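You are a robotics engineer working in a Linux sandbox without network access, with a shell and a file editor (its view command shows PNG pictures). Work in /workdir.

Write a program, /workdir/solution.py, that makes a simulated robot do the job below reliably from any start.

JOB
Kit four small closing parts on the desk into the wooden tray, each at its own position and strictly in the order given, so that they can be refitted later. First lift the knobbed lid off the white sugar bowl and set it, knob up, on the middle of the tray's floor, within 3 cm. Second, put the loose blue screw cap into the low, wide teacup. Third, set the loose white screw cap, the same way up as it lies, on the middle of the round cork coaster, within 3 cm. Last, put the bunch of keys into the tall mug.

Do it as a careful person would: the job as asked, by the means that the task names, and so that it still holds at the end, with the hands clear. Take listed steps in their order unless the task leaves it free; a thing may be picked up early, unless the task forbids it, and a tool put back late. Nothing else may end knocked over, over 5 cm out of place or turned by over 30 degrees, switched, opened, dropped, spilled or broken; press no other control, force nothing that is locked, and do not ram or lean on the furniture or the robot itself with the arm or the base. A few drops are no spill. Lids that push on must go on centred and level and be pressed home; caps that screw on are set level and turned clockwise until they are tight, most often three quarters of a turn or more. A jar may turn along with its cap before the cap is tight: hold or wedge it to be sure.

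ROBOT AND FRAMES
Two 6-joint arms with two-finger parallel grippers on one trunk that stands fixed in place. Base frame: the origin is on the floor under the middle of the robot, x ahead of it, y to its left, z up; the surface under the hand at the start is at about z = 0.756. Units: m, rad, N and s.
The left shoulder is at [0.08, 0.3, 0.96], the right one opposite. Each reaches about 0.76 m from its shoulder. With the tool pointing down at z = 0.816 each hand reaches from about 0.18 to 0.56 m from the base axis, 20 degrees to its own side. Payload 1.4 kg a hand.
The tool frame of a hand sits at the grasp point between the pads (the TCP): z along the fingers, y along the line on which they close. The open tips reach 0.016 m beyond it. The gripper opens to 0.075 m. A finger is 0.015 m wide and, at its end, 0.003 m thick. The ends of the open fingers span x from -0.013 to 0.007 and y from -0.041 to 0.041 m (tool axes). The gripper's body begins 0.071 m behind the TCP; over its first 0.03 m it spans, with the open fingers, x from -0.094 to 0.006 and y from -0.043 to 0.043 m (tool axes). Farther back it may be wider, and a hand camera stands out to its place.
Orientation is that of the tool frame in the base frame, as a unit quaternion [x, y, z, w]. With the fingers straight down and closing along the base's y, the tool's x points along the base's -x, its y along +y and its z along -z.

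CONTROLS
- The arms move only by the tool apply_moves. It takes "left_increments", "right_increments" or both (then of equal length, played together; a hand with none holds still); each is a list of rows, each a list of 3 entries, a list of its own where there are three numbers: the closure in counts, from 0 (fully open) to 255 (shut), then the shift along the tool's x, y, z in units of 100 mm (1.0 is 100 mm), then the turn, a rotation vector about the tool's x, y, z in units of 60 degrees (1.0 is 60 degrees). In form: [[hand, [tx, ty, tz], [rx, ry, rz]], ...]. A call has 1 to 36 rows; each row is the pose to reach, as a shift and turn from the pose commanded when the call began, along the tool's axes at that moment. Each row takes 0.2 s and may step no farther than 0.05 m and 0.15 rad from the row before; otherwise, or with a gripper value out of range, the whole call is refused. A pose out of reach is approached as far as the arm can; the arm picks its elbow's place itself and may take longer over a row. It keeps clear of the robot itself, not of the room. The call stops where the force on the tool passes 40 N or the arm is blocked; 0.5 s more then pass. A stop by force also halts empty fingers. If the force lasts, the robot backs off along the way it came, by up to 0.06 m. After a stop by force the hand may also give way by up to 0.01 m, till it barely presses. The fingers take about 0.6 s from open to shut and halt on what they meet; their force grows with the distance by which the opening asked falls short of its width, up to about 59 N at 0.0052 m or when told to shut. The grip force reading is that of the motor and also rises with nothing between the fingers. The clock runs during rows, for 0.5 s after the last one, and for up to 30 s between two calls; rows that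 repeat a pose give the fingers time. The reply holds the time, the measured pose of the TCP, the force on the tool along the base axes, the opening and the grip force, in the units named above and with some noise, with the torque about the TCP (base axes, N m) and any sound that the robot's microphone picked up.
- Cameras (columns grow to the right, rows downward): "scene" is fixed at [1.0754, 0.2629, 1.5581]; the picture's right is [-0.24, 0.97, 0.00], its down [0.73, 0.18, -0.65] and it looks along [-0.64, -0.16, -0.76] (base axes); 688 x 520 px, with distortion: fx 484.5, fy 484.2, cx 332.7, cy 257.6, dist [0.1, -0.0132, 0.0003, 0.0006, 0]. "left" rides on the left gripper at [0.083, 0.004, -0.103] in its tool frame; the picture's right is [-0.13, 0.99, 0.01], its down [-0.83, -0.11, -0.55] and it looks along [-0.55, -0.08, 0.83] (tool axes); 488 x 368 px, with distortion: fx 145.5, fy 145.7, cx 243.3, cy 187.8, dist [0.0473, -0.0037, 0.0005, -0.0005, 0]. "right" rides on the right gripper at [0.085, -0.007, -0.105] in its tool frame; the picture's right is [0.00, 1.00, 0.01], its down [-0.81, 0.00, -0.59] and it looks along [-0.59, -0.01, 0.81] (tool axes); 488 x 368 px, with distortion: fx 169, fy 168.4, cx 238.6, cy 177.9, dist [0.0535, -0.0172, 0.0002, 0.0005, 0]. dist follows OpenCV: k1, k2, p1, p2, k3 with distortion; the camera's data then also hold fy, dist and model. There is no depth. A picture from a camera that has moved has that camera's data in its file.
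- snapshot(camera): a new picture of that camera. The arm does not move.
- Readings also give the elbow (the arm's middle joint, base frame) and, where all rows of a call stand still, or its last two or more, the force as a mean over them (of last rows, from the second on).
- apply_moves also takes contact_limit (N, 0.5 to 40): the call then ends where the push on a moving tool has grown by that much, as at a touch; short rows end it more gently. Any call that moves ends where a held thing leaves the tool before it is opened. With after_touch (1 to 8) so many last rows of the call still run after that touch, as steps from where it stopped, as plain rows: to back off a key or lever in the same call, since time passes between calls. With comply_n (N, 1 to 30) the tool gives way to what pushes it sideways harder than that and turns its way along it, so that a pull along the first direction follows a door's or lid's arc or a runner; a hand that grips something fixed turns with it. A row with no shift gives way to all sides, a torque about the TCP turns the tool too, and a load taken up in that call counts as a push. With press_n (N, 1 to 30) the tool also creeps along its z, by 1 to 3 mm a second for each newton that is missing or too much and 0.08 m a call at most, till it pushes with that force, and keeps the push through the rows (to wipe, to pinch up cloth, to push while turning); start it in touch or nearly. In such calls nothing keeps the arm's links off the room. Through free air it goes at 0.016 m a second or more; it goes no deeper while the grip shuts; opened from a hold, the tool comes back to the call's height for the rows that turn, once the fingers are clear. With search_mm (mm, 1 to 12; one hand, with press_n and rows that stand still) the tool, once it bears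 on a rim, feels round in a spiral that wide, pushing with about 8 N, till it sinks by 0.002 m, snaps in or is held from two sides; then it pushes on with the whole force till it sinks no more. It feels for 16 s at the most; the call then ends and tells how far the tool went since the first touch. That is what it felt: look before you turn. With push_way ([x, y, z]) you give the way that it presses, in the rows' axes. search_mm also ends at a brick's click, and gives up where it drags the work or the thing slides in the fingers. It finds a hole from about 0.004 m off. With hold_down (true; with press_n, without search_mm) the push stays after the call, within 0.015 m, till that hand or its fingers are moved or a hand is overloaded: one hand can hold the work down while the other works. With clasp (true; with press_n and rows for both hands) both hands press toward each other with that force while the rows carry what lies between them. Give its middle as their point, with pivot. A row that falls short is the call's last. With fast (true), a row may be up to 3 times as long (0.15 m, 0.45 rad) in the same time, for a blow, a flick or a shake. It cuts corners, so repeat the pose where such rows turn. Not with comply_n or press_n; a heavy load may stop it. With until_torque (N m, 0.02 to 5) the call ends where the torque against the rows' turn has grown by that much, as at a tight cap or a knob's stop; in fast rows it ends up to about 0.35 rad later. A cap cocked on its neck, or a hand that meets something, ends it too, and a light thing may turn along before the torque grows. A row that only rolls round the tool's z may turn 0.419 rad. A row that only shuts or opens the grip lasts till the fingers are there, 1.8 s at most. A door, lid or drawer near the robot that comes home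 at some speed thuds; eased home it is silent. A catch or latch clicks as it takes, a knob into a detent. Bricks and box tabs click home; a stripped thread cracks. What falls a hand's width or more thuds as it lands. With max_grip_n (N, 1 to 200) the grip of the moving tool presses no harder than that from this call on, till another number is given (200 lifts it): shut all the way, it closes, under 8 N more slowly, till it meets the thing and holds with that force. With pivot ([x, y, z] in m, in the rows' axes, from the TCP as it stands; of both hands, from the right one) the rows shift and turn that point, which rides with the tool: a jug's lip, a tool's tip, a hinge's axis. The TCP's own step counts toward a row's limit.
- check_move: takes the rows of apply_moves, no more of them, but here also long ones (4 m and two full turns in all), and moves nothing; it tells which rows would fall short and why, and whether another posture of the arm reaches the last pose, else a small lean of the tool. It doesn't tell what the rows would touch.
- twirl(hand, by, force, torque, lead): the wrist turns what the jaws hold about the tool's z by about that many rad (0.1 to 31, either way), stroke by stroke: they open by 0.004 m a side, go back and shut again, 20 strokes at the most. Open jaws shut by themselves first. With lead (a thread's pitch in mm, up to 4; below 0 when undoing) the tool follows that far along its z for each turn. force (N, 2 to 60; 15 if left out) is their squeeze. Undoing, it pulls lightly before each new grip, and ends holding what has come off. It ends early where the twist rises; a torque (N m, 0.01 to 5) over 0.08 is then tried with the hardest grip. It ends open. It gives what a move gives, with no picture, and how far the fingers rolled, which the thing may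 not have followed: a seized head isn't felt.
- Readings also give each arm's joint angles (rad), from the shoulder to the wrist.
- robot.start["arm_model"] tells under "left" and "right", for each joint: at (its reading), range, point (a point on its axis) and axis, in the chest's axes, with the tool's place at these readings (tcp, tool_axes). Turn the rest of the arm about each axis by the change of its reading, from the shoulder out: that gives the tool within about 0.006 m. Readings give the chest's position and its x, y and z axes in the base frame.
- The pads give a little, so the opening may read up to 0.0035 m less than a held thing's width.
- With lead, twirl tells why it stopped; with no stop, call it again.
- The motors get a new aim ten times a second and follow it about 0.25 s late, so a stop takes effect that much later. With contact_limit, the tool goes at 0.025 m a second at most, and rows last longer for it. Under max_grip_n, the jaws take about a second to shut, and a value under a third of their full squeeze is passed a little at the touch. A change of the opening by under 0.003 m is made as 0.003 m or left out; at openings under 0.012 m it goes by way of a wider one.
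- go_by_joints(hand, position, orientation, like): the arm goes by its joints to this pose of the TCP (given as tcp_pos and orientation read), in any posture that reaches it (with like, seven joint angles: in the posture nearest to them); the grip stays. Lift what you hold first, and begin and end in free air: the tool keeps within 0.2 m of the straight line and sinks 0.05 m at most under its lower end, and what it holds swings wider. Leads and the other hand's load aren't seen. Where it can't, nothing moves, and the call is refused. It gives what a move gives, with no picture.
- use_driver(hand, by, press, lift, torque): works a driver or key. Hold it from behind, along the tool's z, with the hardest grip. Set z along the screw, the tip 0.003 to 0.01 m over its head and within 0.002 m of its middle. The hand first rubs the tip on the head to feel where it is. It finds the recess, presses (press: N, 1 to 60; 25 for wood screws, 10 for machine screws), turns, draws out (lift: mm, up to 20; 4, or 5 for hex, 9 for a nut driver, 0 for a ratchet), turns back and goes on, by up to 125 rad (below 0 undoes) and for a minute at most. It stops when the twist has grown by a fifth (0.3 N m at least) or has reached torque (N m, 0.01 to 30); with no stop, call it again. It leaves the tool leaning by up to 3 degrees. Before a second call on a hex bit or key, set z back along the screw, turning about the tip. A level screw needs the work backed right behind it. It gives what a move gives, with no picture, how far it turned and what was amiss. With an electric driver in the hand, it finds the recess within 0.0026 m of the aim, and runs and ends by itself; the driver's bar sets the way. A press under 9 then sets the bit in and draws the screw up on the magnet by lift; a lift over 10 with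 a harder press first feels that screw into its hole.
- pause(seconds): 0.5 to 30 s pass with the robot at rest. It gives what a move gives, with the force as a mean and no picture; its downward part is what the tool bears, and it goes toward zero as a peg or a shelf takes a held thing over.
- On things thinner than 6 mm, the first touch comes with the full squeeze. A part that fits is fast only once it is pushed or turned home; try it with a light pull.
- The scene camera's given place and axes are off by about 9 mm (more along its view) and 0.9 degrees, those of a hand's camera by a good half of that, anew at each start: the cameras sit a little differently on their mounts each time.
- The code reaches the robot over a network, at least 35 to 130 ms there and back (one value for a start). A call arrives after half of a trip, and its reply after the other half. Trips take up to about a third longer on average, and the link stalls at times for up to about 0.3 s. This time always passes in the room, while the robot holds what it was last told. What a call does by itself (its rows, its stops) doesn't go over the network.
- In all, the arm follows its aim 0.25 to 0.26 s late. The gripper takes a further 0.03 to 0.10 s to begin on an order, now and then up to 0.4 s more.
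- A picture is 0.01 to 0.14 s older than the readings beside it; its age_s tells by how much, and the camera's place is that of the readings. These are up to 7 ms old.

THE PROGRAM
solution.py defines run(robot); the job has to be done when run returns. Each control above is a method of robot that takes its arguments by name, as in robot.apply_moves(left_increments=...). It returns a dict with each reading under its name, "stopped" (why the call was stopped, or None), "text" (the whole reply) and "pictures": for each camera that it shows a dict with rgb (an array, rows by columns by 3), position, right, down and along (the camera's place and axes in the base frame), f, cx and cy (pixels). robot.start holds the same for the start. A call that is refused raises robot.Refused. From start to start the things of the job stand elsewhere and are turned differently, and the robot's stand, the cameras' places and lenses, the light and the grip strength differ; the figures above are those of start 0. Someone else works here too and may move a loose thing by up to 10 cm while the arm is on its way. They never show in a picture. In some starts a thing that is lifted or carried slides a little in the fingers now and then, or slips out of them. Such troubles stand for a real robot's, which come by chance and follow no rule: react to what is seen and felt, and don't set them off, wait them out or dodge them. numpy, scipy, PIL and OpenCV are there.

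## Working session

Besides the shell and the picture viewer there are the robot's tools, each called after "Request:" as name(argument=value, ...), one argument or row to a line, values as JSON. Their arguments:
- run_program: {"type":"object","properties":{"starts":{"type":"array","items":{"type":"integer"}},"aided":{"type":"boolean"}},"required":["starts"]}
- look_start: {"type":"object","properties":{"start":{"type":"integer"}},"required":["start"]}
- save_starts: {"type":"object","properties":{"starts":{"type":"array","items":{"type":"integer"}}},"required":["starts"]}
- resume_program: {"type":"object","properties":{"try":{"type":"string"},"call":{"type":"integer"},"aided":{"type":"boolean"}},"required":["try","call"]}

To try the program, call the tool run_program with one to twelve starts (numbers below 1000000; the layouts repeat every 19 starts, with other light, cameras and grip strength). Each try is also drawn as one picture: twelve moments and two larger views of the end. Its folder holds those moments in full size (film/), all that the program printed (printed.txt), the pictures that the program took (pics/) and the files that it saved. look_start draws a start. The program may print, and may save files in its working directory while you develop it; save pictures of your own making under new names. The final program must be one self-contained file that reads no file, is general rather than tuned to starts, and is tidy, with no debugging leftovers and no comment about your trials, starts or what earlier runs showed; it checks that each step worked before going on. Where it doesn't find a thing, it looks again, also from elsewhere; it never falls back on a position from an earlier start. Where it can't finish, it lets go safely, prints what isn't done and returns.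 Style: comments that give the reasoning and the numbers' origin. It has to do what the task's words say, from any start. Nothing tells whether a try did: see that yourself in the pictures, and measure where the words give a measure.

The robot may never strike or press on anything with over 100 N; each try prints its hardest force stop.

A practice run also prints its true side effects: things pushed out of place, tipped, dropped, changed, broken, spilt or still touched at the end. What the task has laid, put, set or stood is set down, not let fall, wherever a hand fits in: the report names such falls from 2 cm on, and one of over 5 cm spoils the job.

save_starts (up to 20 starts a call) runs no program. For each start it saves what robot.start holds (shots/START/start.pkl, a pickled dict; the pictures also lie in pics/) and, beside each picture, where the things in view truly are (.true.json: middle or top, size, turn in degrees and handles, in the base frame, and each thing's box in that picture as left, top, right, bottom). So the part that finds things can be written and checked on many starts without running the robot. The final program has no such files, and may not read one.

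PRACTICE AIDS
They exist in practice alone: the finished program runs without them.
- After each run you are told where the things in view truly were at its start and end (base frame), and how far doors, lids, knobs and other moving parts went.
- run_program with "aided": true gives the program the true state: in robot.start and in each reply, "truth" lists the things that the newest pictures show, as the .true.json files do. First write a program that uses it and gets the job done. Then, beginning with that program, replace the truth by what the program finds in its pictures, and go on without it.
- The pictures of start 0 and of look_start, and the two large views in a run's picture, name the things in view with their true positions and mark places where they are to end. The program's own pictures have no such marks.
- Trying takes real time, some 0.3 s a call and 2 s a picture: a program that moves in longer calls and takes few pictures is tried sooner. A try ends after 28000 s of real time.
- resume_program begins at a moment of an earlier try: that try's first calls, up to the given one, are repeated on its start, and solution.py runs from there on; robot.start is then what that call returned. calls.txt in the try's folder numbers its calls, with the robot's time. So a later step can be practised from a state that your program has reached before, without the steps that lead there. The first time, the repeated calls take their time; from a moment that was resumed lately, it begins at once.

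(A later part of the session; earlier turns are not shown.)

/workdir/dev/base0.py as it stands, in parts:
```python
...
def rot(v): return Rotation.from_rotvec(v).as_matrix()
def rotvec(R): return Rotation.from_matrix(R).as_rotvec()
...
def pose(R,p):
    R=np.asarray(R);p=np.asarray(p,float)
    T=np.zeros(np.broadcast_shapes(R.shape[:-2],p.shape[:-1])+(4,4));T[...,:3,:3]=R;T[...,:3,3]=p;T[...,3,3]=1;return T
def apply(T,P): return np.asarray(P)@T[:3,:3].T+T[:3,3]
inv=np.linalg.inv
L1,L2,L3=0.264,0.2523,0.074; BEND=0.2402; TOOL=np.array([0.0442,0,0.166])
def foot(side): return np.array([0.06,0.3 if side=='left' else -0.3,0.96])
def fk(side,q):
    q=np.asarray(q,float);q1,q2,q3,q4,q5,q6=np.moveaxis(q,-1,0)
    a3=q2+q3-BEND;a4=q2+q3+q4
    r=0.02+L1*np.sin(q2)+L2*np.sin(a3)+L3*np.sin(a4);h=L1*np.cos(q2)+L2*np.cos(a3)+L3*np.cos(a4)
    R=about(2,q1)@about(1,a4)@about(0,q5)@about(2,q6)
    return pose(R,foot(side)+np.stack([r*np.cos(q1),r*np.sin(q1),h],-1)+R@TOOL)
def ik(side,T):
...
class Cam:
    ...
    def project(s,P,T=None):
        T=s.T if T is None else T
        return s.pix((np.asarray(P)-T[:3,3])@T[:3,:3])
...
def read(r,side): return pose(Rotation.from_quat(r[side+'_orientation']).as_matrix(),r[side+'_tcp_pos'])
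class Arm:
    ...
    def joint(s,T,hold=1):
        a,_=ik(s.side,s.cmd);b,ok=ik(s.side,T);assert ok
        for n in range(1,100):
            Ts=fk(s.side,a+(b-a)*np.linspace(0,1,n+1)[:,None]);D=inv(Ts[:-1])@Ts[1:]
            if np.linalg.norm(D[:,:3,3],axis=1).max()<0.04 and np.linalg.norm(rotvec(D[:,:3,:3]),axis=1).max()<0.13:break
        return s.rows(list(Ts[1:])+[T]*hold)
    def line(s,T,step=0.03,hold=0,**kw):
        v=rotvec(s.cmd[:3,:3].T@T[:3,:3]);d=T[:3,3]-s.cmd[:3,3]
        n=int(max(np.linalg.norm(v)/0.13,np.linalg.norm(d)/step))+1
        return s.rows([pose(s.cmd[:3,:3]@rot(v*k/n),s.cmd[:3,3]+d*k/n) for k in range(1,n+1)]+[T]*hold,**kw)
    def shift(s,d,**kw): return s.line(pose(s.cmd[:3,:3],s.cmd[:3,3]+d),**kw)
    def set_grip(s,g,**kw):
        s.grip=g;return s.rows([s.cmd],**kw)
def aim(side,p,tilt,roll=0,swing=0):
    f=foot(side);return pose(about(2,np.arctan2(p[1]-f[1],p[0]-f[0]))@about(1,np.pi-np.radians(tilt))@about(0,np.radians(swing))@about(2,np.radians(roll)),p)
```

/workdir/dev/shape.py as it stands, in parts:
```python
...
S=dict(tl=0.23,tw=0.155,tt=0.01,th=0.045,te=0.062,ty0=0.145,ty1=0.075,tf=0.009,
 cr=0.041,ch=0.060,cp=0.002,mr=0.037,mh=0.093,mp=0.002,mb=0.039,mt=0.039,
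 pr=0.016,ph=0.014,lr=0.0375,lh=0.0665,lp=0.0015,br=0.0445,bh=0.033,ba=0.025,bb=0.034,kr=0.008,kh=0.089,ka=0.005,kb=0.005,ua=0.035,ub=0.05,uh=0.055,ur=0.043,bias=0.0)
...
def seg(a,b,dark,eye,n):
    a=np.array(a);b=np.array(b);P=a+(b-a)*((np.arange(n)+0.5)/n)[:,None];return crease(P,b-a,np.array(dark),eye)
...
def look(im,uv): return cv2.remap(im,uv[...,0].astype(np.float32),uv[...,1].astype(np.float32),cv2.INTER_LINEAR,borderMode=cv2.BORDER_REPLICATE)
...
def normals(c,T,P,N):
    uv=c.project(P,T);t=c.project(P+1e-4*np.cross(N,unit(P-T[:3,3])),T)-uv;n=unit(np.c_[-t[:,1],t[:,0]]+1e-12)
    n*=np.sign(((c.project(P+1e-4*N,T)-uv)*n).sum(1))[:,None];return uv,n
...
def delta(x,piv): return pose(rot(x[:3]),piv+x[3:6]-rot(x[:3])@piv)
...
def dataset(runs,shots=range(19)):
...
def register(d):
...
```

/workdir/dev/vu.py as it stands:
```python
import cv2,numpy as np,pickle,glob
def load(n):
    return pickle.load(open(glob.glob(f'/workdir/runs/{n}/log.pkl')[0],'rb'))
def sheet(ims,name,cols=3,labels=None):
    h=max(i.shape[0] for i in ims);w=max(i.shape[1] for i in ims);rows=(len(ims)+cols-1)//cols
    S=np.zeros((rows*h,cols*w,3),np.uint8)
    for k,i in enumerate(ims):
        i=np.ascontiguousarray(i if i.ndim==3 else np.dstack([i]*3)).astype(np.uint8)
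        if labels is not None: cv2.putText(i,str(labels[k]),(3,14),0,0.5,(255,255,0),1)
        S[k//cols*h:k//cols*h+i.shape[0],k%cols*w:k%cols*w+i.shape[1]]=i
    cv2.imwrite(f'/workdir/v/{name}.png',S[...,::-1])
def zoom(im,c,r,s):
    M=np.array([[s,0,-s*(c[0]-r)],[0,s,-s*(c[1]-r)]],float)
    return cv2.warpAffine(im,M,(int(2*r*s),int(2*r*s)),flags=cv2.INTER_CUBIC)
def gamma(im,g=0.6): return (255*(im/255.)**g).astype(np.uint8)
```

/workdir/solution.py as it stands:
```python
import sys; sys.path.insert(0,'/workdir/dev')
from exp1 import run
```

```bash
cd /workdir/dev; cat > t6.py <<'E'
from shape import *
L=load('003_start19')['log'];L1=load('003_start1')['log']
ims=[]
for e in (L[6],L[4],L[5],L1[6],L1[4],L1[5]):
    s=e['side'];c=Cam(e['pics'][s]);tool=read(e['r'],s);g=e['r'][s+'_finger_gap']/2
    ctr=c.project(apply(tool,[0,0,-0.025]));im=gamma(zoom(c.rgb,ctr,80,3),0.6)
    for sg in(-1,1):
        for p in([0,sg*g,0.016],[0,sg*g,0],[0,sg*g,-0.02]):
            cv2.circle(im,tuple(((c.project(apply(tool,p))-ctr+80)*3).round().astype(int)),2,(255,0,0),-1)
    ims.append(im)
sheet(ims,'a',3)
M=[]
for i in range(20):
    d=pickle.load(open(f'/workdir/shots/{i}/start.pkl','rb'))
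    for s in('left','right'):
        c=Cam(d['pictures'][s]);X=inv(read(d,s))@c.T;M.append(np.r_[X[:3,3]*1000,X[:3,2],X[0,0],c.f[0],c.dist[:2]])
np.set_printoptions(precision=3,suppress=True,linewidth=200);M=np.array(M);print(M.min(0),M.max(0),sep='\n')
E
python3 t6.py
```

```text
[  76.105  -14.692 -105.819   -0.677   -0.116    0.735   -0.19   128.7      0.046   -0.036]
[ 88.753  11.8   -99.464  -0.545   0.112   0.838   0.174 196.5     0.1     0.006]
```

View /workdir/v/a.png

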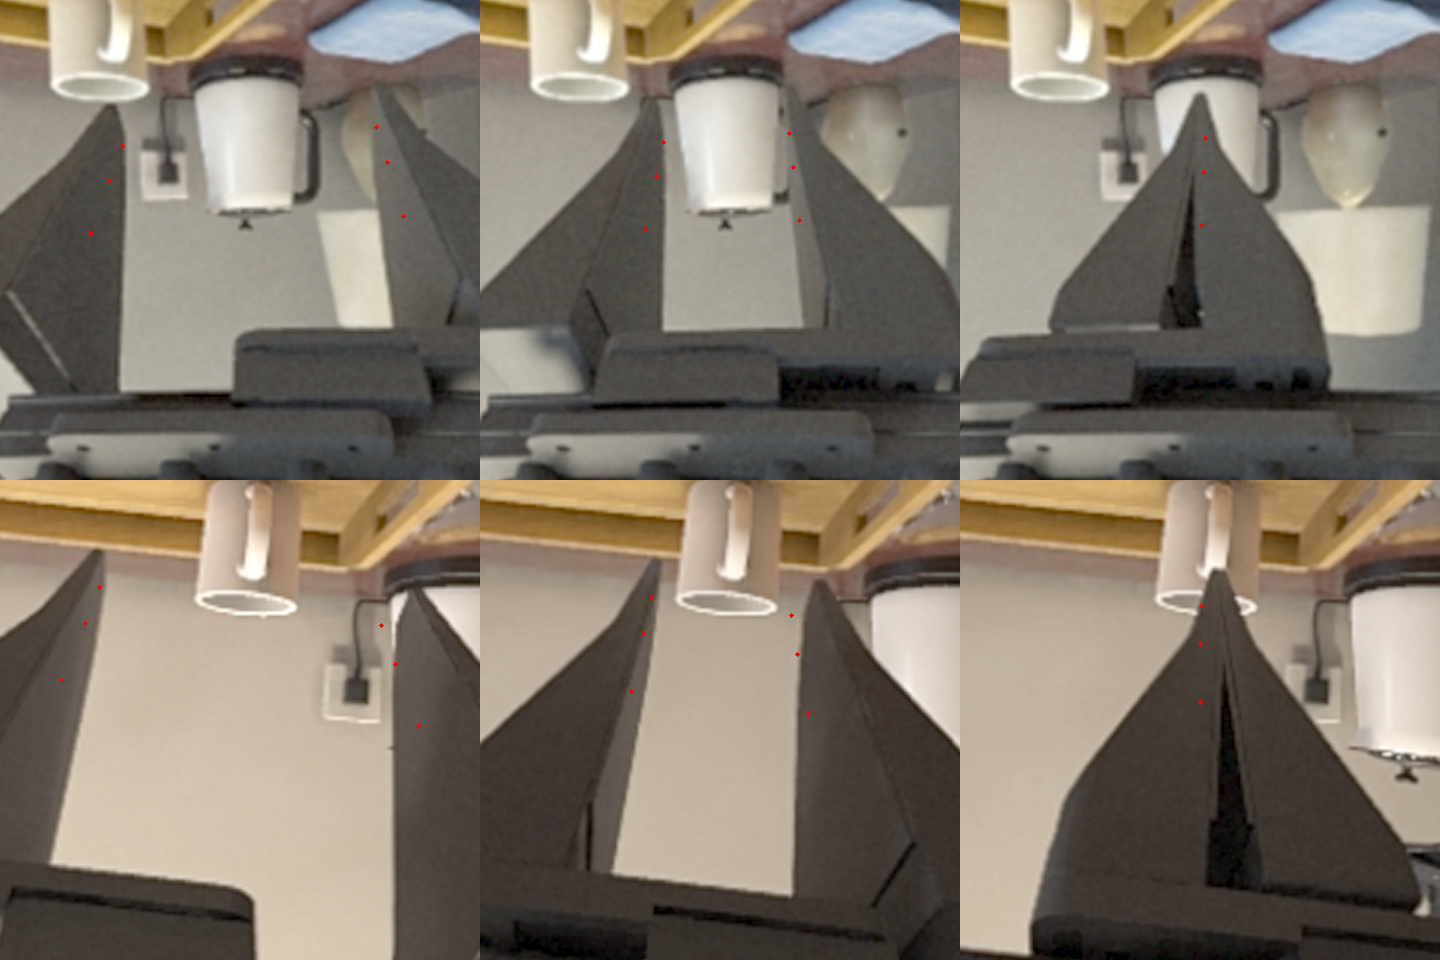

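```bash
cd /workdir/dev; cat > collect2.py <<'E'
from base0 import *
def run(robot):
    A={s:Arm(robot,s) for s in('left','right')};log=[];tr=[robot.start['truth']]
    g=lambda n:[t for t in tr[0] if t['name']==n and t['centre'][2]<0.9]
    tray=g('wooden tray')[0];z0=tray['foot_top_z'][0];c=tray['centre']
    rng=np.random.default_rng(int(robot.start['pictures']['scene']['f']*10))
    def snap(a,cams,tag=''):
        pics={}
        for c in cams: r=robot.snapshot(camera=c);pics[c]=r['pictures'][c];tr[0]=r['truth']
        log.append(dict(side=a.side,tag=tag,r={k:v for k,v in a.r.items() if k not in('pictures','truth')},cmd=a.cmd,pics=pics,truth=r['truth']))
    home=lambda s:aim(s,[0.28,foot(s)[1],1.0],15)
    for s,a in A.items(): a.shift([0,0,0.1]);a.joint(home(s))
    snap(a,[s,'scene'],'home')
    for s,a in A.items():
        a.joint(aim(s,[0.42,foot(s)[1]*0.4,z0+0.25],60))
        for g_ in(255,100,0): a.set_grip(g_);snap(a,[s],'grip')
        k=0
        while k<5:
            p=np.array([c[0]-0.08,c[1],z0+0.2])+rng.uniform(-1,1,3)*[0.15,0.13,0.04]
            T=aim(s,p,rng.uniform(0,50),rng.uniform(-100,100),rng.uniform(-15,15))
            if not ik(s,T)[1] or apply(T,[0.085,0,-0.105])[2]<z0+0.17: continue
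            a.joint(T);k+=1;snap(a,[s]+(['scene'] if k==1 else []),'rand')
        for n,i in(('bunch of keys',0),('bottle cap',0),('bottle cap',1),('sugar bowl lid',0)):
            if len(g(n))<=i: continue
            p=g(n)[i]['centre']
            if (p[1]>0.02)!=(s=='left'): continue
            for tilt in (range(35,60,5) if 'lid' in n else range(0,60,5)):
                lo=aim(s,[p[0],p[1],z0+(0.135 if 'lid' in n else 0.085)],tilt);hi=aim(s,[p[0],p[1],z0+0.18],tilt+10)
                if ik(s,lo)[1] and ik(s,hi)[1]: break
            a.joint(hi);a.line(lo,hold=1);snap(a,[s,'scene'],n);a.line(hi)
        a.joint(home(s))
    snap(a,[s,'scene'],'home')
    pickle.dump(dict(start=robot.start,log=log),open('log.pkl','wb'))
E
cd ..; sed -i 's/exp1/collect2/' solution.py
```

```text
(no output)
```

Request:
run_program(
  starts=[21,22,23,25,26,27,29,31,33],
  aided=true,
)

```text
start 21: the program ran to its end; ended at 67 s after 66 calls; force stops 0; side effects: none; picture: runs/006_start21/film.png
truly, at the start (base frame, m): sugar bowl lid middle [0.49, 0.083, 0.834], turned 1.0 degrees; wooden tray middle [0.706, -0.019, 0.789], turned -91.0 degrees; bottle cap middle [0.49, -0.156, 0.765], turned 174.0 degrees; teacup middle [0.672, -0.159, 0.798], turned 179.0 degrees; bottle cap middle [0.495, 0.211, 0.765], turned 178.0 degrees; coaster middle [0.638, 0.122, 0.77], turned 179.0 degrees; bunch of keys middle [0.491, -0.031, 0.762], turned 8.0 degrees; mug middle [0.76, 0.11, 0.815], turned 179.0 degrees; sugar bowl middle [0.49, 0.083, 0.791], turned 173.0 degrees; crumpled tissue middle [0.726, -0.297, 0.771]; teaspoon middle [0.756, 0.26, 0.765], turned 168.0 degrees; desk left drawer middle [0.615, 0.481, 0.656], slid to 0.0 (shut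 0.0, open 0.35); blue cleaning cloth middle [0.747, 0.445, 0.77], its own corners [[0.821, 0.509, 0.761], [0.812, 0.512, 0.767], [0.802, 0.529, 0.768], [0.821, 0.506, 0.776]], 29% lying open; sponge middle [0.715, 0.596, 0.774]
truly, at the end (base frame, m): sugar bowl lid middle [0.49, 0.083, 0.834], turned 1.0 degrees; wooden tray middle [0.706, -0.019, 0.789], turned -91.0 degrees; bottle cap middle [0.49, -0.156, 0.765], turned 174.0 degrees; teacup middle [0.672, -0.159, 0.798], turned 179.0 degrees; bottle cap middle [0.495, 0.211, 0.765], turned 178.0 degrees; coaster middle [0.638, 0.122, 0.77], turned 179.0 degrees; bunch of keys middle [0.491, -0.031, 0.762], turned 8.0 degrees; mug middle [0.76, 0.11, 0.815], turned 179.0 degrees; sugar bowl middle [0.49, 0.083, 0.791], turned 173.0 degrees
truly, parts that move: desk left drawer slides from 0 (shut) to 350 (open) mm: 0 at the start, 0 to 0 on the way, 0 at the end

start 22: the program ran to its end; ended at 76 s after 66 calls; force stops 0; side effects: none; picture: runs/006_start22/film.png
truly, at the start (base frame, m): sugar bowl lid middle [0.41, -0.036, 0.844], turned 164.0 degrees; wooden tray middle [0.637, 0.033, 0.799], turned -50.0 degrees; bottle cap middle [0.559, -0.215, 0.775], turned -136.0 degrees; teacup middle [0.704, -0.094, 0.808], turned -140.0 degrees; bottle cap middle [0.338, 0.066, 0.775], turned -141.0 degrees; coaster middle [0.493, 0.094, 0.78], turned -140.0 degrees; bunch of keys middle [0.469, -0.138, 0.771], turned 70.0 degrees; mug middle [0.592, 0.166, 0.825], turned -140.0 degrees; teaspoon middle [0.422, 0.293, 0.775], turned -122.0 degrees; blue cleaning cloth middle [0.362, 0.409, 0.779], its own corners [[0.375, 0.505, 0.771], [0.366, 0.502, 0.777],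 [0.347, 0.508, 0.778], [0.377, 0.503, 0.786]], 29% lying open; desk left drawer middle [0.238, 0.348, 0.666], slid to 0.0 (shut 0.0, open 0.35); sugar bowl middle [0.41, -0.036, 0.801], turned -152.0 degrees; sponge middle [0.238, 0.507, 0.784]; kettle middle [0.569, 0.545, 0.882], turned 130.0 degrees; kettle lid middle [0.586, 0.523, 0.983], turned to -0.0 degrees (shut 0.0, open 82.0); kettle base middle [0.589, 0.521, 0.78], turned 130.0 degrees
truly, at the end (base frame, m): sugar bowl lid middle [0.41, -0.036, 0.844], turned 164.0 degrees; wooden tray middle [0.637, 0.033, 0.799], turned -50.0 degrees; bottle cap middle [0.559, -0.215, 0.775], turned -136.0 degrees; teacup middle [0.704, -0.094, 0.808], turned -140.0 degrees; bottle cap middle [0.338, 0.066, 0.775], turned -141.0 degrees; coaster middle [0.493, 0.094, 0.78], turned -140.0 degrees; bunch of keys middle [0.469, -0.138, 0.771], turned 70.0 degrees; mug middle [0.592, 0.166, 0.825], turned -140.0 degrees; blue cleaning cloth middle [0.362, 0.409, 0.779], its own corners [[0.375, 0.505, 0.771], [0.366, 0.502, 0.777], [0.347, 0.508, 0.778], [0.377, 0.503, 0.786]], 29% lying open; teaspoon middle [0.422, 0.293, 0.775], turned -122.0 degrees; sponge middle [0.238, 0.507, 0.784]; spray bottle middle [0.157, 0.586, 0.903], turned -102.0 degrees; spray bottle trigger middle [0.165, 0.622, 0.993], turned to -0.0 degrees (shut 0.0, open 20.0); desk left drawer middle [0.238, 0.348, 0.666], slid to 0.0 (shut 0.0, open 0.35); sugar bowl middle [0.41, -0.036, 0.801], turned -152.0 degrees; kettle lid middle [0.586, 0.523, 0.983], turned to -0.0 degrees (shut 0.0, open 82.0)
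truly, parts that move: desk left drawer slides from 0 (shut) to 350 (open) mm: 0 at the start, 0 to 0 on the way, 0 at the end; kettle lid turns from 0 (shut) to 82 (open) degrees: -0 at the start, -0 to -0 on the way, -0 at the end; spray bottle trigger turns from 0 (shut) to 20 (open) degrees: -0 at the start, -0 to -0 on the way, -0 at the end

start 23: the program ran to its end; ended at 76 s after 66 calls; force stops 0; side effects: none; picture: runs/006_start23/film.png
truly, at the start (base frame, m): sugar bowl lid middle [0.498, 0.238, 0.826], turned -140.0 degrees; wooden tray middle [0.596, 0.01, 0.781], turned -136.0 degrees; bottle cap middle [0.329, 0.076, 0.757], turned 131.0 degrees; teacup middle [0.474, -0.064, 0.79], turned 134.0 degrees; bottle cap middle [0.603, 0.314, 0.757], turned 129.0 degrees; coaster middle [0.648, 0.158, 0.762], turned 134.0 degrees; bunch of keys middle [0.419, 0.184, 0.754], turned -134.0 degrees; mug middle [0.726, 0.063, 0.807], turned 134.0 degrees; used glass middle [0.475, -0.321, 0.8], turned 76.0 degrees; crumpled tissue middle [0.413, -0.2, 0.763]; crumpled tissue middle [0.381, -0.397, 0.762]; sugar bowl middle [0.498, 0.238, 0.783], turned 135.0 degrees; leftover water bottle middle [0.518, -0.436, 0.857], turned -128.0 degrees; bottle cap middle [0.518, -0.436, 0.96], turned -128.0 degrees; crumpled tissue middle [0.202, -0.418, 0.762]; empty drink can middle [0.64, -0.461, 0.812], turned -119.0 degrees
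truly, at the end (base frame, m): sugar bowl lid middle [0.498, 0.238, 0.826], turned -140.0 degrees; wooden tray middle [0.596, 0.01, 0.781], turned -136.0 degrees; bottle cap middle [0.329, 0.076, 0.757], turned 131.0 degrees; teacup middle [0.474, -0.064, 0.79], turned 134.0 degrees; bottle cap middle [0.603, 0.314, 0.757], turned 129.0 degrees; coaster middle [0.648, 0.158, 0.762], turned 134.0 degrees; bunch of keys middle [0.419, 0.184, 0.754], turned -134.0 degrees; mug middle [0.726, 0.063, 0.807], turned 134.0 degrees; crumpled tissue middle [0.202, -0.418, 0.762]; crumpled tissue middle [0.381, -0.397, 0.762]; bottle cap middle [0.518, -0.436, 0.96], turned -128.0 degrees; crumpled tissue middle [0.413, -0.2, 0.763]; used glass middle [0.475, -0.321, 0.8], turned 76.0 degrees; sugar bowl middle [0.498, 0.238, 0.783], turned 135.0 degrees; leftover water bottle middle [0.518, -0.436, 0.857], turned -128.0 degrees; crumpled tissue middle [0.222, -0.606, 0.762]

start 25: the program ran to its end; ended at 73 s after 66 calls; force stops 0; side effects: none; picture: runs/006_start25/film.png
truly, at the start (base frame, m): sugar bowl lid middle [0.368, -0.048, 0.84], turned 104.0 degrees; wooden tray middle [0.607, 0.042, 0.795], turned -49.0 degrees; bottle cap middle [0.539, -0.205, 0.771], turned -144.0 degrees; teacup middle [0.676, -0.085, 0.804], turned -139.0 degrees; bottle cap middle [0.31, 0.065, 0.771], turned -134.0 degrees; coaster middle [0.462, 0.101, 0.776], turned -139.0 degrees; bunch of keys middle [0.48, -0.158, 0.767], turned 171.0 degrees; mug middle [0.561, 0.174, 0.821], turned -139.0 degrees; teaspoon middle [0.424, 0.326, 0.771], turned -134.0 degrees; blue cleaning cloth middle [0.327, 0.414, 0.775], its own corners [[0.339,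 0.511, 0.767], [0.33, 0.507, 0.773], [0.311, 0.513, 0.774], [0.341, 0.508, 0.782]], 29% lying open; sugar bowl middle [0.368, -0.048, 0.797], turned -139.0 degrees; kettle middle [0.532, 0.552, 0.878], turned 131.0 degrees; kettle lid middle [0.55, 0.531, 0.979], turned to -0.0 degrees (shut 0.0, open 82.0); desk left drawer middle [0.205, 0.352, 0.662], slid to 0.0 (shut 0.0, open 0.35); kettle base middle [0.553, 0.529, 0.776], turned 131.0 degrees; sponge middle [0.17, 0.505, 0.78]
truly, at the end (base frame, m): sugar bowl lid middle [0.368, -0.048, 0.84], turned 104.0 degrees; wooden tray middle [0.607, 0.042, 0.795], turned -49.0 degrees; bottle cap middle [0.539, -0.205, 0.771], turned -144.0 degrees; teacup middle [0.676, -0.085, 0.804], turned -139.0 degrees; bottle cap middle [0.31, 0.065, 0.771], turned -134.0 degrees; coaster middle [0.462, 0.101, 0.776], turned -139.0 degrees; bunch of keys middle [0.48, -0.158, 0.767], turned 171.0 degrees; mug middle [0.561, 0.174, 0.821], turned -139.0 degrees; blue cleaning cloth middle [0.327, 0.414, 0.775], its own corners [[0.339, 0.511, 0.767], [0.33, 0.507, 0.773], [0.311, 0.513, 0.774], [0.341, 0.508, 0.782]], 29% lying open; teaspoon middle [0.424, 0.326, 0.771], turned -134.0 degrees; sponge middle [0.17, 0.505, 0.78]; sugar bowl middle [0.368, -0.048, 0.797], turned -139.0 degrees; desk left drawer middle [0.205, 0.352, 0.662], slid to 0.0 (shut 0.0, open 0.35); kettle lid middle [0.55, 0.531, 0.979], turned to -0.0 degrees (shut 0.0, open 82.0); spray bottle trigger middle [0.157, 0.657, 0.989], turned to -0.0 degrees (shut 0.0, open 20.0); kettle middle [0.532, 0.552, 0.878], turned 131.0 degrees
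truly, parts that move: kettle lid turns from 0 (shut) to 82 (open) degrees: -0 at the start, -0 to -0 on the way, -0 at the end; desk left drawer slides from 0 (shut) to 350 (open) mm: 0 at the start, 0 to 0 on the way, 0 at the end; spray bottle trigger turns from 0 (shut) to 20 (open) degrees: -0 at the start, -0 to -0 on the way, -0 at the end

start 26: the program ran to its end; ended at 83 s after 66 calls; force stops 0; side effects: none; picture: runs/006_start26/film.png
truly, at the start (base frame, m): sugar bowl lid middle [0.529, 0.182, 0.835], turned 134.0 degrees; wooden tray middle [0.627, -0.045, 0.79], turned -136.0 degrees; bottle cap middle [0.369, 0.001, 0.766], turned 129.0 degrees; teacup middle [0.503, -0.118, 0.799], turned 134.0 degrees; bottle cap middle [0.625, 0.258, 0.766], turned 133.0 degrees; coaster middle [0.68, 0.103, 0.771], turned 134.0 degrees; bunch of keys middle [0.448, 0.118, 0.763], turned -171.0 degrees; mug middle [0.757, 0.007, 0.816], turned 134.0 degrees; crumpled tissue middle [0.442, -0.253, 0.772]; used glass middle [0.513, -0.361, 0.809], turned 149.0 degrees; crumpled tissue middle [0.407, -0.45, 0.771]; sugar bowl middle [0.529, 0.182, 0.792], turned 134.0 degrees; leftover water bottle middle [0.559, -0.493, 0.866], turned -131.0 degrees; bottle cap middle [0.559, -0.493, 0.969], turned -131.0 degrees; empty water bottle middle [0.464, -0.624, 0.866], turned -162.0 degrees; empty drink can middle [0.681, -0.525, 0.814], turned -127.0 degrees
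truly, at the end (base frame, m): sugar bowl lid middle [0.529, 0.182, 0.835], turned 134.0 degrees; wooden tray middle [0.627, -0.045, 0.79], turned -136.0 degrees; bottle cap middle [0.369, 0.001, 0.766], turned 129.0 degrees; teacup middle [0.503, -0.118, 0.799], turned 134.0 degrees; bottle cap middle [0.625, 0.258, 0.766], turned 133.0 degrees; coaster middle [0.68, 0.103, 0.771], turned 134.0 degrees; bunch of keys middle [0.448, 0.118, 0.763], turned -171.0 degrees; mug middle [0.757, 0.007, 0.816], turned 134.0 degrees; crumpled tissue middle [0.442, -0.253, 0.772]; crumpled tissue middle [0.228, -0.469, 0.771]; crumpled tissue middle [0.407, -0.45, 0.771]; used glass middle [0.513, -0.361, 0.809], turned 149.0 degrees; sugar bowl middle [0.529, 0.182, 0.792], turned 134.0 degrees; leftover water bottle middle [0.559, -0.493, 0.866], turned -131.0 degrees; empty water bottle middle [0.464, -0.624, 0.866], turned -162.0 degrees
truly, parts that move: desk left drawer slides from 0 (shut) to 350 (open) mm: 0 at the start, 0 to 0 on the way, 0 at the end

start 27: the program ran to its end; ended at 71 s after 66 calls; force stops 0; side effects: none; picture: runs/006_start27/film.png
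truly, at the start (base frame, m): sugar bowl lid middle [0.526, 0.143, 0.829], turned 36.0 degrees; wooden tray middle [0.594, -0.097, 0.784], turned -142.0 degrees; bottle cap middle [0.335, -0.012, 0.76], turned 123.0 degrees; teacup middle [0.464, -0.158, 0.793], turned 128.0 degrees; bottle cap middle [0.623, 0.219, 0.76], turned 132.0 degrees; coaster middle [0.661, 0.045, 0.765], turned 128.0 degrees; bunch of keys middle [0.447, 0.082, 0.757], turned -176.0 degrees; mug middle [0.729, -0.057, 0.81], turned 128.0 degrees; crumpled tissue middle [0.39, -0.287, 0.766]; used glass middle [0.442, -0.401, 0.803], turned 87.0 degrees; crumpled tissue middle [0.337, -0.479, 0.764]; sugar bowl middle [0.526, 0.143, 0.786], turned 114.0 degrees; leftover water bottle middle [0.467, -0.532, 0.86], turned -131.0 degrees; bottle cap middle [0.467, -0.532, 0.963], turned -131.0 degrees; empty water bottle middle [0.387, -0.613, 0.86], turned -146.0 degrees; empty drink can middle [0.588, -0.582, 0.812], turned -130.0 degrees
truly, at the end (base frame, m): sugar bowl lid middle [0.526, 0.143, 0.829], turned 36.0 degrees; wooden tray middle [0.594, -0.097, 0.784], turned -142.0 degrees; bottle cap middle [0.335, -0.012, 0.76], turned 123.0 degrees; teacup middle [0.464, -0.158, 0.793], turned 128.0 degrees; bottle cap middle [0.623, 0.219, 0.76], turned 132.0 degrees; coaster middle [0.661, 0.045, 0.765], turned 128.0 degrees; bunch of keys middle [0.447, 0.082, 0.757], turned -176.0 degrees; mug middle [0.729, -0.057, 0.81], turned 128.0 degrees; crumpled tissue middle [0.39, -0.287, 0.766]; used glass middle [0.442, -0.401, 0.803], turned 87.0 degrees; bottle cap middle [0.467, -0.532, 0.963], turned -131.0 degrees; crumpled tissue middle [0.337, -0.479, 0.764]; crumpled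 tissue middle [0.157, -0.482, 0.765]; leftover water bottle middle [0.467, -0.532, 0.86], turned -131.0 degrees; sugar bowl middle [0.526, 0.143, 0.786], turned 114.0 degrees; empty water bottle middle [0.387, -0.613, 0.86], turned -146.0 degrees

start 29: the program ran to its end; ended at 66 s after 66 calls; force stops 0; side effects: none; picture: runs/006_start29/film.png
truly, at the start (base frame, m): sugar bowl lid middle [0.388, 0.005, 0.828], turned 71.0 degrees; wooden tray middle [0.607, 0.109, 0.783], turned -43.0 degrees; bottle cap middle [0.572, -0.147, 0.759], turned -133.0 degrees; teacup middle [0.688, -0.009, 0.792], turned -133.0 degrees; bottle cap middle [0.285, 0.092, 0.759], turned -134.0 degrees; coaster middle [0.456, 0.152, 0.764], turned -133.0 degrees; bunch of keys middle [0.455, -0.083, 0.755], turned -7.0 degrees; mug middle [0.546, 0.235, 0.809], turned -133.0 degrees; teaspoon middle [0.35, 0.327, 0.759], turned -156.0 degrees; blue cleaning cloth middle [0.288, 0.449, 0.763], its own corners [[0.29, 0.546, 0.755], [0.281, 0.542, 0.761], [0.262, 0.546, 0.762], [0.292, 0.544, 0.77]], 29% lying open; sugar bowl middle [0.388, 0.005, 0.785], turned -152.0 degrees; kettle lid middle [0.498, 0.589, 0.967], turned to -0.0 degrees (shut 0.0, open 82.0); kettle middle [0.478, 0.608, 0.866], turned 137.0 degrees; kettle base middle [0.501, 0.587, 0.764], turned 137.0 degrees; sponge middle [0.197, 0.538, 0.768]; desk left drawer middle [0.173, 0.374, 0.65], slid to 0.0 (shut 0.0, open 0.35)
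truly, at the end (base frame, m): sugar bowl lid middle [0.388, 0.005, 0.828], turned 71.0 degrees; wooden tray middle [0.607, 0.109, 0.783], turned -43.0 degrees; bottle cap middle [0.572, -0.147, 0.759], turned -133.0 degrees; teacup middle [0.688, -0.009, 0.792], turned -133.0 degrees; bottle cap middle [0.285, 0.092, 0.759], turned -134.0 degrees; coaster middle [0.456, 0.152, 0.764], turned -133.0 degrees; bunch of keys middle [0.455, -0.083, 0.755], turned -7.0 degrees; mug middle [0.546, 0.235, 0.809], turned -133.0 degrees; teaspoon middle [0.35, 0.327, 0.759], turned -156.0 degrees; blue cleaning cloth middle [0.288, 0.449, 0.763], its own corners [[0.29, 0.546, 0.755], [0.281, 0.542, 0.761], [0.262, 0.546, 0.762], [0.292, 0.544, 0.77]], 29% lying open; sponge middle [0.197, 0.538, 0.768]; kettle lid middle [0.498, 0.589, 0.967], turned to -0.0 degrees (shut 0.0, open 82.0); desk left drawer middle [0.173, 0.374, 0.65], slid to 0.0 (shut 0.0, open 0.35); sugar bowl middle [0.388, 0.005, 0.785], turned -152.0 degrees; kettle middle [0.478, 0.608, 0.866], turned 137.0 degrees; spray bottle trigger middle [0.104, 0.691, 0.977], turned to -0.0 degrees (shut 0.0, open 20.0)
truly, parts that move: kettle lid turns from 0 (shut) to 82 (open) degrees: -0 at the start, -0 to -0 on the way, -0 at the end; desk left drawer slides from 0 (shut) to 350 (open) mm: 0 at the start, 0 to 0 on the way, 0 at the end; spray bottle trigger turns from 0 (shut) to 20 (open) degrees: -0 at the start, -0 to -0 on the way, -0 at the end

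start 31: the program ran to its end; ended at 75 s after 66 calls; force stops 0; side effects: none; picture: runs/006_start31/film.png
truly, at the start (base frame, m): sugar bowl lid middle [0.517, 0.297, 0.845], turned -49.0 degrees; wooden tray middle [0.627, 0.062, 0.8], turned -130.0 degrees; bottle cap middle [0.37, 0.09, 0.776], turned 143.0 degrees; teacup middle [0.513, -0.025, 0.809], turned 140.0 degrees; bottle cap middle [0.609, 0.373, 0.776], turned 136.0 degrees; coaster middle [0.662, 0.215, 0.781], turned 140.0 degrees; bunch of keys middle [0.398, 0.165, 0.772], turned 3.0 degrees; mug middle [0.75, 0.129, 0.825], turned 140.0 degrees; crumpled tissue middle [0.458, -0.366, 0.78]; used glass middle [0.542, -0.275, 0.819], turned -168.0 degrees; crumpled tissue middle [0.468, -0.167, 0.782]; crumpled tissue middle [0.282, -0.407, 0.78]; leftover water bottle middle [0.606, -0.373, 0.875], turned -116.0 degrees; bottle cap middle [0.606, -0.373, 0.978], turned -116.0 degrees; crumpled tissue middle [0.323, -0.592, 0.78]; empty drink can middle [0.72, -0.402, 0.825], turned -165.0 degrees
truly, at the end (base frame, m): sugar bowl lid middle [0.517, 0.297, 0.845], turned -49.0 degrees; wooden tray middle [0.627, 0.062, 0.8], turned -130.0 degrees; bottle cap middle [0.37, 0.09, 0.776], turned 143.0 degrees; teacup middle [0.513, -0.025, 0.809], turned 140.0 degrees; bottle cap middle [0.609, 0.373, 0.776], turned 136.0 degrees; coaster middle [0.662, 0.215, 0.781], turned 140.0 degrees; bunch of keys middle [0.398, 0.165, 0.772], turned 3.0 degrees; mug middle [0.75, 0.129, 0.825], turned 140.0 degrees; crumpled tissue middle [0.282, -0.407, 0.78]; crumpled tissue middle [0.458, -0.366, 0.78]; sugar bowl middle [0.517, 0.297, 0.801], turned 160.0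 degrees; crumpled tissue middle [0.468, -0.167, 0.782]; used glass middle [0.542, -0.275, 0.819], turned -168.0 degrees; bottle cap middle [0.606, -0.373, 0.978], turned -116.0 degrees; leftover water bottle middle [0.606, -0.373, 0.875], turned -116.0 degrees; crumpled tissue middle [0.323, -0.592, 0.78]

start 33: the program ran to its end; ended at 76 s after 66 calls; force stops 0; side effects: none; picture: runs/006_start33/film.png
truly, at the start (base frame, m): sugar bowl lid middle [0.556, 0.151, 0.843], turned 123.0 degrees; wooden tray middle [0.616, -0.084, 0.798], turned -139.0 degrees; bottle cap middle [0.354, -0.006, 0.774], turned 135.0 degrees; teacup middle [0.489, -0.151, 0.807], turned 131.0 degrees; bottle cap middle [0.633, 0.222, 0.774], turned 125.0 degrees; coaster middle [0.676, 0.06, 0.779], turned 131.0 degrees; bunch of keys middle [0.434, 0.065, 0.77], turned 0.0 degrees; mug middle [0.748, -0.039, 0.823], turned 131.0 degrees; crumpled tissue middle [0.42, -0.283, 0.78]; used glass middle [0.473, -0.405, 0.817], turned 117.0 degrees; crumpled tissue middle [0.376, -0.477, 0.778]; sugar bowl middle [0.556, 0.151, 0.799], turned 125.0 degrees; leftover water bottle middle [0.513, -0.513, 0.873], turned -134.0 degrees; bottle cap middle [0.513, -0.513, 0.976], turned -134.0 degrees; crumpled tissue middle [0.196, -0.488, 0.778]; empty water bottle middle [0.458, -0.633, 0.873], turned 30.0 degrees
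truly, at the end (base frame, m): sugar bowl lid middle [0.556, 0.151, 0.843], turned 123.0 degrees; wooden tray middle [0.616, -0.084, 0.798], turned -139.0 degrees; bottle cap middle [0.354, -0.006, 0.774], turned 135.0 degrees; teacup middle [0.489, -0.151, 0.807], turned 131.0 degrees; bottle cap middle [0.633, 0.222, 0.774], turned 125.0 degrees; coaster middle [0.676, 0.06, 0.779], turned 131.0 degrees; bunch of keys middle [0.434, 0.065, 0.77], turned 0.0 degrees; mug middle [0.748, -0.039, 0.823], turned 131.0 degrees; crumpled tissue middle [0.42, -0.283, 0.78]; used glass middle [0.473, -0.405, 0.817], turned 117.0 degrees; crumpled tissue middle [0.196, -0.488, 0.778]; crumpled tissue middle [0.376, -0.477, 0.778]; bottle cap middle [0.513, -0.513, 0.976], turned -134.0 degrees; leftover water bottle middle [0.513, -0.513, 0.873], turned -134.0 degrees; sugar bowl middle [0.556, 0.151, 0.799], turned 125.0 degrees; empty water bottle middle [0.458, -0.633, 0.873], turned 30.0 degrees
```

```bash
cd /workdir/dev; cat > t7.py <<'E'
from shape import *
S.update(json.load(open('S.json')))
runs=['003_start19','003_start1']+[f'006_start{i}' for i in(21,22,23,25,26,27,29,31,33)]
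out=[]
for n in runs:
    for d in dataset([n],[]):
        if register(d): out.append(dict(run=n,side=d['side'],tool=d['tool'],given=d['c'].T,Tc=delta(d['x'],d['piv'])@d['c'].T,x=d['x'],cov=d['m']['cov'],score=d['m']['score'],n=d['m']['ok'].sum(),r=d['e']['r'],cmd=d['e']['cmd'],name=d['name']))
pickle.dump(out,open('/tmp/reg.pkl','wb'))
E
OMP_NUM_THREADS=1 python3 t7.py &
cat > fing.py <<'E'
from shape import *
np.set_printoptions(precision=1,suppress=True,linewidth=200)
runs=['003_start19','003_start1']+[f'006_start{i}' for i in(21,22,23,25,26,27,29,31,33)]
V0=np.array([(0.007,0.0015,0.016),(0.003,0.006,-0.001),(-0.003,0.015,-0.02),(-0.01,0.027,-0.045),(0,0,0.016),(-0.012,0,0.002),(-0.03,0.001,-0.018),(-0.055,0.003,-0.04)])
def fpts(V,gap,eye):
    o=[]
    for s in(-1,1):
        U=(V+[0,gap/2,0])*[1,s,1]
        for i in(0,1,2): o.append(seg(U[i],U[i+1],[0,s,0],eye,6))
        if gap>0.04:
            for i in(4,5,6): o.append(seg(U[i],U[i+1],[0,-s,0],eye,6))
        o.append(seg(U[0]-[0,s*0.0012,0],U[0]-[0,s*0.0003,0],[0,0,1],eye,4))
    return np.vstack([p for p,n in o]),np.vstack([n for p,n in o])
cams=[]
for n in runs:
    L=load(n)['log']
    for s in('left','right'):
        by={}
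        for e in L:
            if e['side']!=s: continue
            c=Cam(e['pics'][s]);X=inv(read(e['r'],s))@c.T;g=e['r'][s+'_finger_gap']
            by.setdefault(round(g/0.018),[]).append((g,c.rgb.astype(np.float32).mean(2),X))
        views=[]
        for k,v in by.items():
            im=np.mean([a[1] for a in v],0);f=cv2.GaussianBlur(im,(0,0),0.7)
            views.append(dict(gap=np.mean([a[0] for a in v]),im=im,G=np.dstack([cv2.Sobel(f,-1,1,0),cv2.Sobel(f,-1,0,1)])/8))
        cams.append(dict(name=(n,s),c=c,X=np.mean([a[2] for v in by.values() for a in v],0),views=views))
def XT(k,x): return pose(rot(x[:3])@k['X'][:3,:3],k['X'][:3,3]+x[3:])
V=V0.copy()
for rep in range(2):
  for k in cams:
    a=np.arange(-0.018,0.0181,0.0015);Dl=np.stack(np.meshgrid(a,a,a),-1).reshape(-1,3);sc=0
    for v in k['views']:
        P,N=fpts(V,v['gap'],k['X'][:3,3]);uv,n=normals(k['c'],k['X'],P,N)
        sc=sc+np.clip((look(cv2.GaussianBlur(v['G'],(0,0),1.5),k['c'].project(P-Dl[:,None],k['X']))*n).sum(-1),-2,6).sum(1)
    k['x']=np.r_[0,0,0,Dl[sc.argmax()]]
  for sig in(5,4,3,2,1.5,1.5,1,1):
    nv=V.size;H=np.zeros((nv+6*len(cams),)*2);b=np.zeros(len(H));R=[]
    for ci,k in enumerate(cams):
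        c=k['c'];T=XT(k,k['x']);ix=np.r_[:nv,nv+6*ci:nv+6*ci+6]
        for v in k['views']:
            P,N=fpts(V,v['gap'],T[:3,3]);uv,n=normals(c,T,P,N);v['uv']=uv
            s=np.arange(-int(5*sig+2),int(5*sig+2)+1)*0.5;g=cv2.GaussianBlur((look(v['G'],uv[:,None]+n[:,None]*s[:,None])*n[:,None]).sum(-1),(5,1),1.0)
            pk=(g[:,1:-1]>=g[:,2:])&(g[:,1:-1]>g[:,:-2]);j=(g[:,1:-1]*pk*np.exp(-0.5*(s[1:-1]/sig)**2)).argmax(1)+1;i=np.arange(len(P))
            a_,b_,d_=g[i,j-1],g[i,j],g[i,j+1];good=pk[i,j-1]&(b_>1);q=uv+n*((s[j]+0.25*(a_-d_)/np.minimum(a_-2*b_+d_,-1e-6))*good)[:,None]
            f=lambda z:((c.project(fpts(z[:nv].reshape(-1,3),v['gap'],T[:3,3])[0],XT(k,z[nv:]))-q)*n).sum(1)-0.2
            z=np.r_[V.ravel(),k['x']];r=f(z);J=np.array([(f(z+1e-6*e)-r)/1e-6 for e in np.eye(len(z))]).T;w=4*good*np.clip(b_/6,0,1)/(1+(r/(0.4*sig))**2)
            H[np.ix_(ix,ix)]+=J.T@(J*w[:,None]);b[ix]+=J.T@(w*r);R.append(r[good])
    sv=np.full(V.shape,0.005);sv[0,2]=sv[4,2]=2e-4;sv[4,1]=2e-4
    sd=np.r_[sv.ravel(),([0.006]*3+[0.005]*3)*len(cams)];cur=np.r_[(V-V0).ravel(),np.concatenate([k['x'] for k in cams])]
    st=-np.linalg.solve(H+np.diag(sd**-2.),b+cur/sd**2);V+=st[:nv].reshape(-1,3)
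    for ci,k in enumerate(cams): k['x']+=st[nv+6*ci:nv+6*ci+6]
  print(np.median(abs(np.concatenate(R))))
print((V*1000).round(1).tolist());X=np.array([k['x'] for k in cams]);print(np.degrees(X[:,:3].mean(0)),X[:,3:].mean(0)*1000,np.degrees(X[:,:3].std(0)),X[:,3:].std(0)*1000)
pickle.dump({k['name']:XT(k,k['x']) for k in cams},open('/tmp/mount.pkl','wb'))
for k in cams[:4]: print(k['name'],np.degrees(k['x'][:3]),k['x'][3:]*1000)
ims=[]
for k in cams[::4]:
    v=max(k['views'],key=lambda v:v['gap']);ctr=v['uv'].mean(0);im=gamma(np.dstack([zoom(v['im'],ctr,120,2).clip(0,255)]*3))[100:380]
    for p in v['uv']: cv2.circle(im,tuple((((p-ctr+120)*2-[0,100])*16).round().astype(int)),16,(255,0,0),-1,cv2.LINE_AA,4)
    ims.append(im)
sheet(ims,'a',3)
E
time OMP_NUM_THREADS=1 python3 fing.py; wait
```

```text
0.15987044889799074
0.13673060712523566
[[9.3, 1.9, 15.8], [9.5, 6.2, -9.6], [9.8, 7.1, -13.1], [9.8, 21.4, -47.3], [-5.5, -0.1, 16.0], [-15.6, -0.2, 4.6], [-33.4, 0.9, -15.7], [-55.6, 2.5, -39.5]]
[-0.   0.  -0.1] [-1.3 -0.6  4.5] [0.3 0.2 0.3] [4.6 3.  5.6]
('003_start19', 'left') [-0.1 -0.  -0.5] [-2.9 -0.1 -4.6]
('003_start19', 'right') [0.3 0.1 0. ] [ 4.5 -2.1  2. ]
('003_start1', 'left') [-0.3  0.4  0. ] [0.9 0.8 8.2]
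('003_start1', 'right') [ 0.1 -0.3  0.4] [-5.4 -1.1  6. ]
real	0m25.625s
user	0m23.605s
sys	0m1.557s
```

View /workdir/v/a.png

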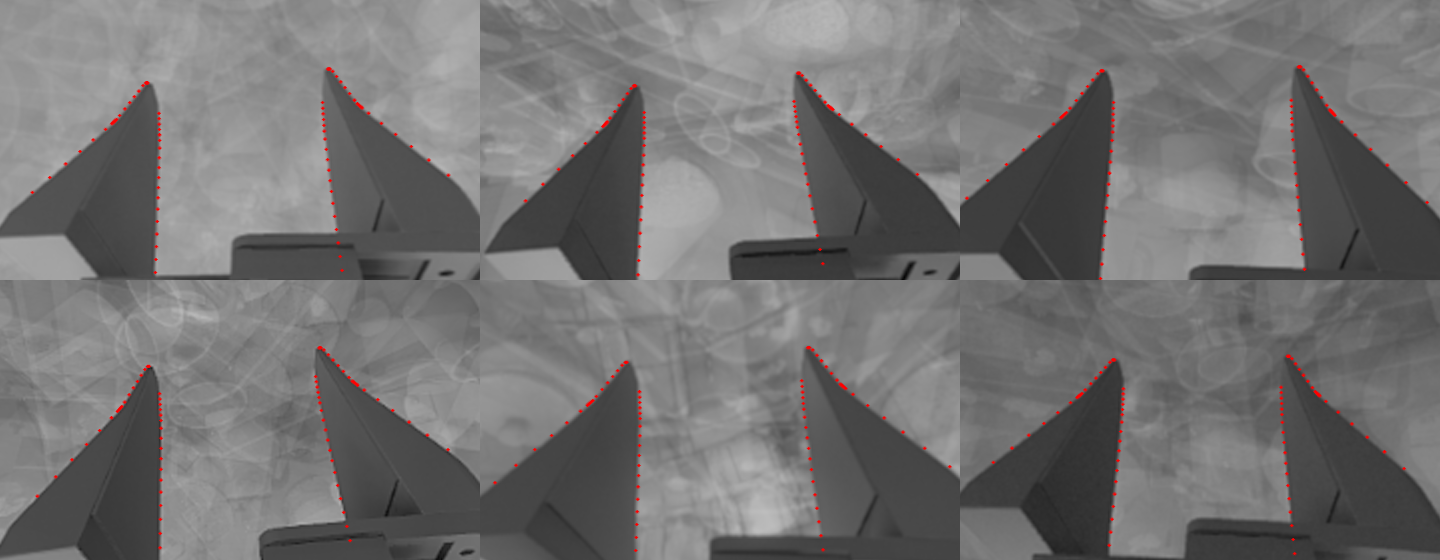

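```bash
cd /workdir/dev; cat > t8.py <<'E'
from shape import *
from scipy.optimize import minimize
np.set_printoptions(precision=2,suppress=True,linewidth=200)
D0=pickle.load(open('/tmp/reg.pkl','rb'));M=pickle.load(open('/tmp/mount.pkl','rb'))
D=[d for d in D0 if d['score']>0.55*d['n'] and np.sqrt(np.trace(d['cov'][3:,3:]))<0.002];print(len(D0),len(D))
def torques(q):
    q1,q2,q3,q4,q5,q6=q.T;a3=q2+q3-BEND;a4=q2+q3+q4
    t5=0.9*0.06*np.sin(q5)*np.cos(a4)
    t4=np.sin(a4)*(1.3*0.074+0.9*0.06*np.cos(q5));t3=t4+2.2*L2*np.sin(a3);t2=t3+3.5*L1*np.sin(q2)
    return 9.81*np.c_[0*q1,t2,t3,t4,t5,np.sin(a4)*np.sin(q6)*0.1]
def diff(A,B): return np.c_[rotvec(A[:,:3,:3]@B[:,:3,:3].transpose(0,2,1)),A[:,:3,3]-B[:,:3,3]]
G=[]
for key in sorted({(d['run'],d['side']) for d in D}):
    E=[d for d in D if (d['run'],d['side'])==key];s=key[1]
    tool=np.array([d['tool'] for d in E]);q=ik(s,tool)[0];obs=np.array([d['Tc'] for d in E])@inv(M[key]);y=diff(obs,tool);n=len(E)
    Jq=np.stack([diff(fk(s,q+1e-6*e),fk(s,q))/1e-6 for e in np.eye(6)],-1)
    Jt=np.stack([diff(tool@delta(1e-6*e,np.zeros(3)),tool)/1e-6 for e in np.eye(6)],-1)
    Jb=np.tile(np.eye(6),(n,1,1));qc=ik(s,np.array([d['cmd'] for d in E]))[0]
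    G.append(dict(key=key,y=y.ravel(),Jq=Jq,Jt=Jt.reshape(-1,6),Jb=Jb.reshape(-1,6),Jc=(Jq*torques(q)[:,None]).reshape(-1,6),q=q,cov=[d['cov'] for d in E],E=E))
from scipy.linalg import block_diag
def nll(p,show=False):
    p=np.exp(p);tot=0;A=np.eye(12)*1e2;b=np.zeros(12);Ks=[]
    for g in G:
        J=g['Jq'].reshape(-1,6);K=(J*p[:6]**2)@J.T+(g['Jt']*np.repeat(p[6:8],3)**2)@g['Jt'].T+(g['Jb']*np.repeat(p[8:10],3)**2)@g['Jb'].T
        K=K+block_diag(*[(j*p[10:16]**2)@j.T+c*p[16]**2+np.diag(np.repeat(p[17:19],3)**2) for j,c in zip(g['Jq'],g['cov'])])+(g['Jc']*np.array([0,p[19],p[19],p[20],p[20],p[20]])**2)@g['Jc'].T
        Ki=inv(K);F=np.c_[g['Jt'],g['Jc']];A+=F.T@Ki@F;b+=F.T@Ki@g['y'];tot+=g['y']@Ki@g['y']+np.linalg.slogdet(K)[1];Ks.append((Ki,F))
    m=np.linalg.solve(A,b);tot-=b@m
    if show:
        print('mean tool rot',np.degrees(m[:3]),'shift',m[3:6]*1000,'compl',m[6:]*1000,'sd',np.sqrt(np.diag(inv(A)))*1000);R=[]
        for g,(Ki,F) in zip(G,Ks):
            a=Ki@(g['y']-F@m)
            for i in range(len(g['q'])): R.append(np.linalg.solve(Ki[6*i:6*i+6,6*i:6*i+6],a[6*i:6*i+6]))
        R=np.array(R);print('LOO',np.degrees(R[:,:3].std(0)),R[:,3:].std(0)*1000,abs(R[:,3:]).max(0)*1000)
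        Y=np.vstack([(g['y']-g['Jt']@m[:6]).reshape(-1,6) for g in G]);print('raw',np.degrees(Y[:,:3].mean(0)),Y[:,3:].mean(0)*1000,np.degrees(Y[:,:3].std(0)),Y[:,3:].std(0)*1000,np.degrees(abs(Y[:,:3]).max(0)),abs(Y[:,3:]).max(0)*1000)
    return tot/2
p0=np.log([0.01]*3+[0.03]*3+[0.005,0.002,0.003,0.002]+[0.003]*6+[1,0.001,0.0005,0.0005,0.005])
r=minimize(nll,p0,method='L-BFGS-B',options=dict(maxiter=40));p=np.exp(r.x)
print(r.fun,'offsets',np.degrees(p[:6]),'tool',np.degrees(p[6]),p[7]*1000,'base',np.degrees(p[8]),p[9]*1000,'\nplay',np.degrees(p[10:16]),'cov',p[16],'white',np.degrees(p[17]),p[18]*1000,'compl var',p[19:]*1000);nll(r.x,True)
E
time OMP_NUM_THREADS=1 python3 t8.py
```

```text
260 238
-8034.507006779873 offsets [0.47 0.4  0.42 2.16 1.7  1.98] tool 0.18293572942079883 0.012340824220819576 base 0.34452650678168373 5.306584987555361 
play [0.12 0.06 0.   0.   0.07 0.04] cov 0.9930118244053245 white 0.0034396377647998955 0.5888338039702455 compl var [0.   1.35]
mean tool rot [ 0.03 -0.23 -0.09] shift [-1.44 -0.13 -4.8 ] compl [ 0.    0.65 -0.18  6.67 21.01 -1.41] sd [  0.73   0.74   7.39   0.11   0.34   0.21 100.     0.04   0.27   0.55   2.88   0.54]
LOO [0.15 0.15 0.18] [1.06 1.18 1.15] [5.51 3.77 3.81]
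raw [-0.12  0.59 -0.23] [-0.83  0.72 -2.63] [1.89 1.73 1.81] [2.75 3.56 5.32] [4.5  5.72 4.53] [ 8.5  12.61 21.65]
real	0m6.846s
user	0m6.617s
sys	0m0.224s
```

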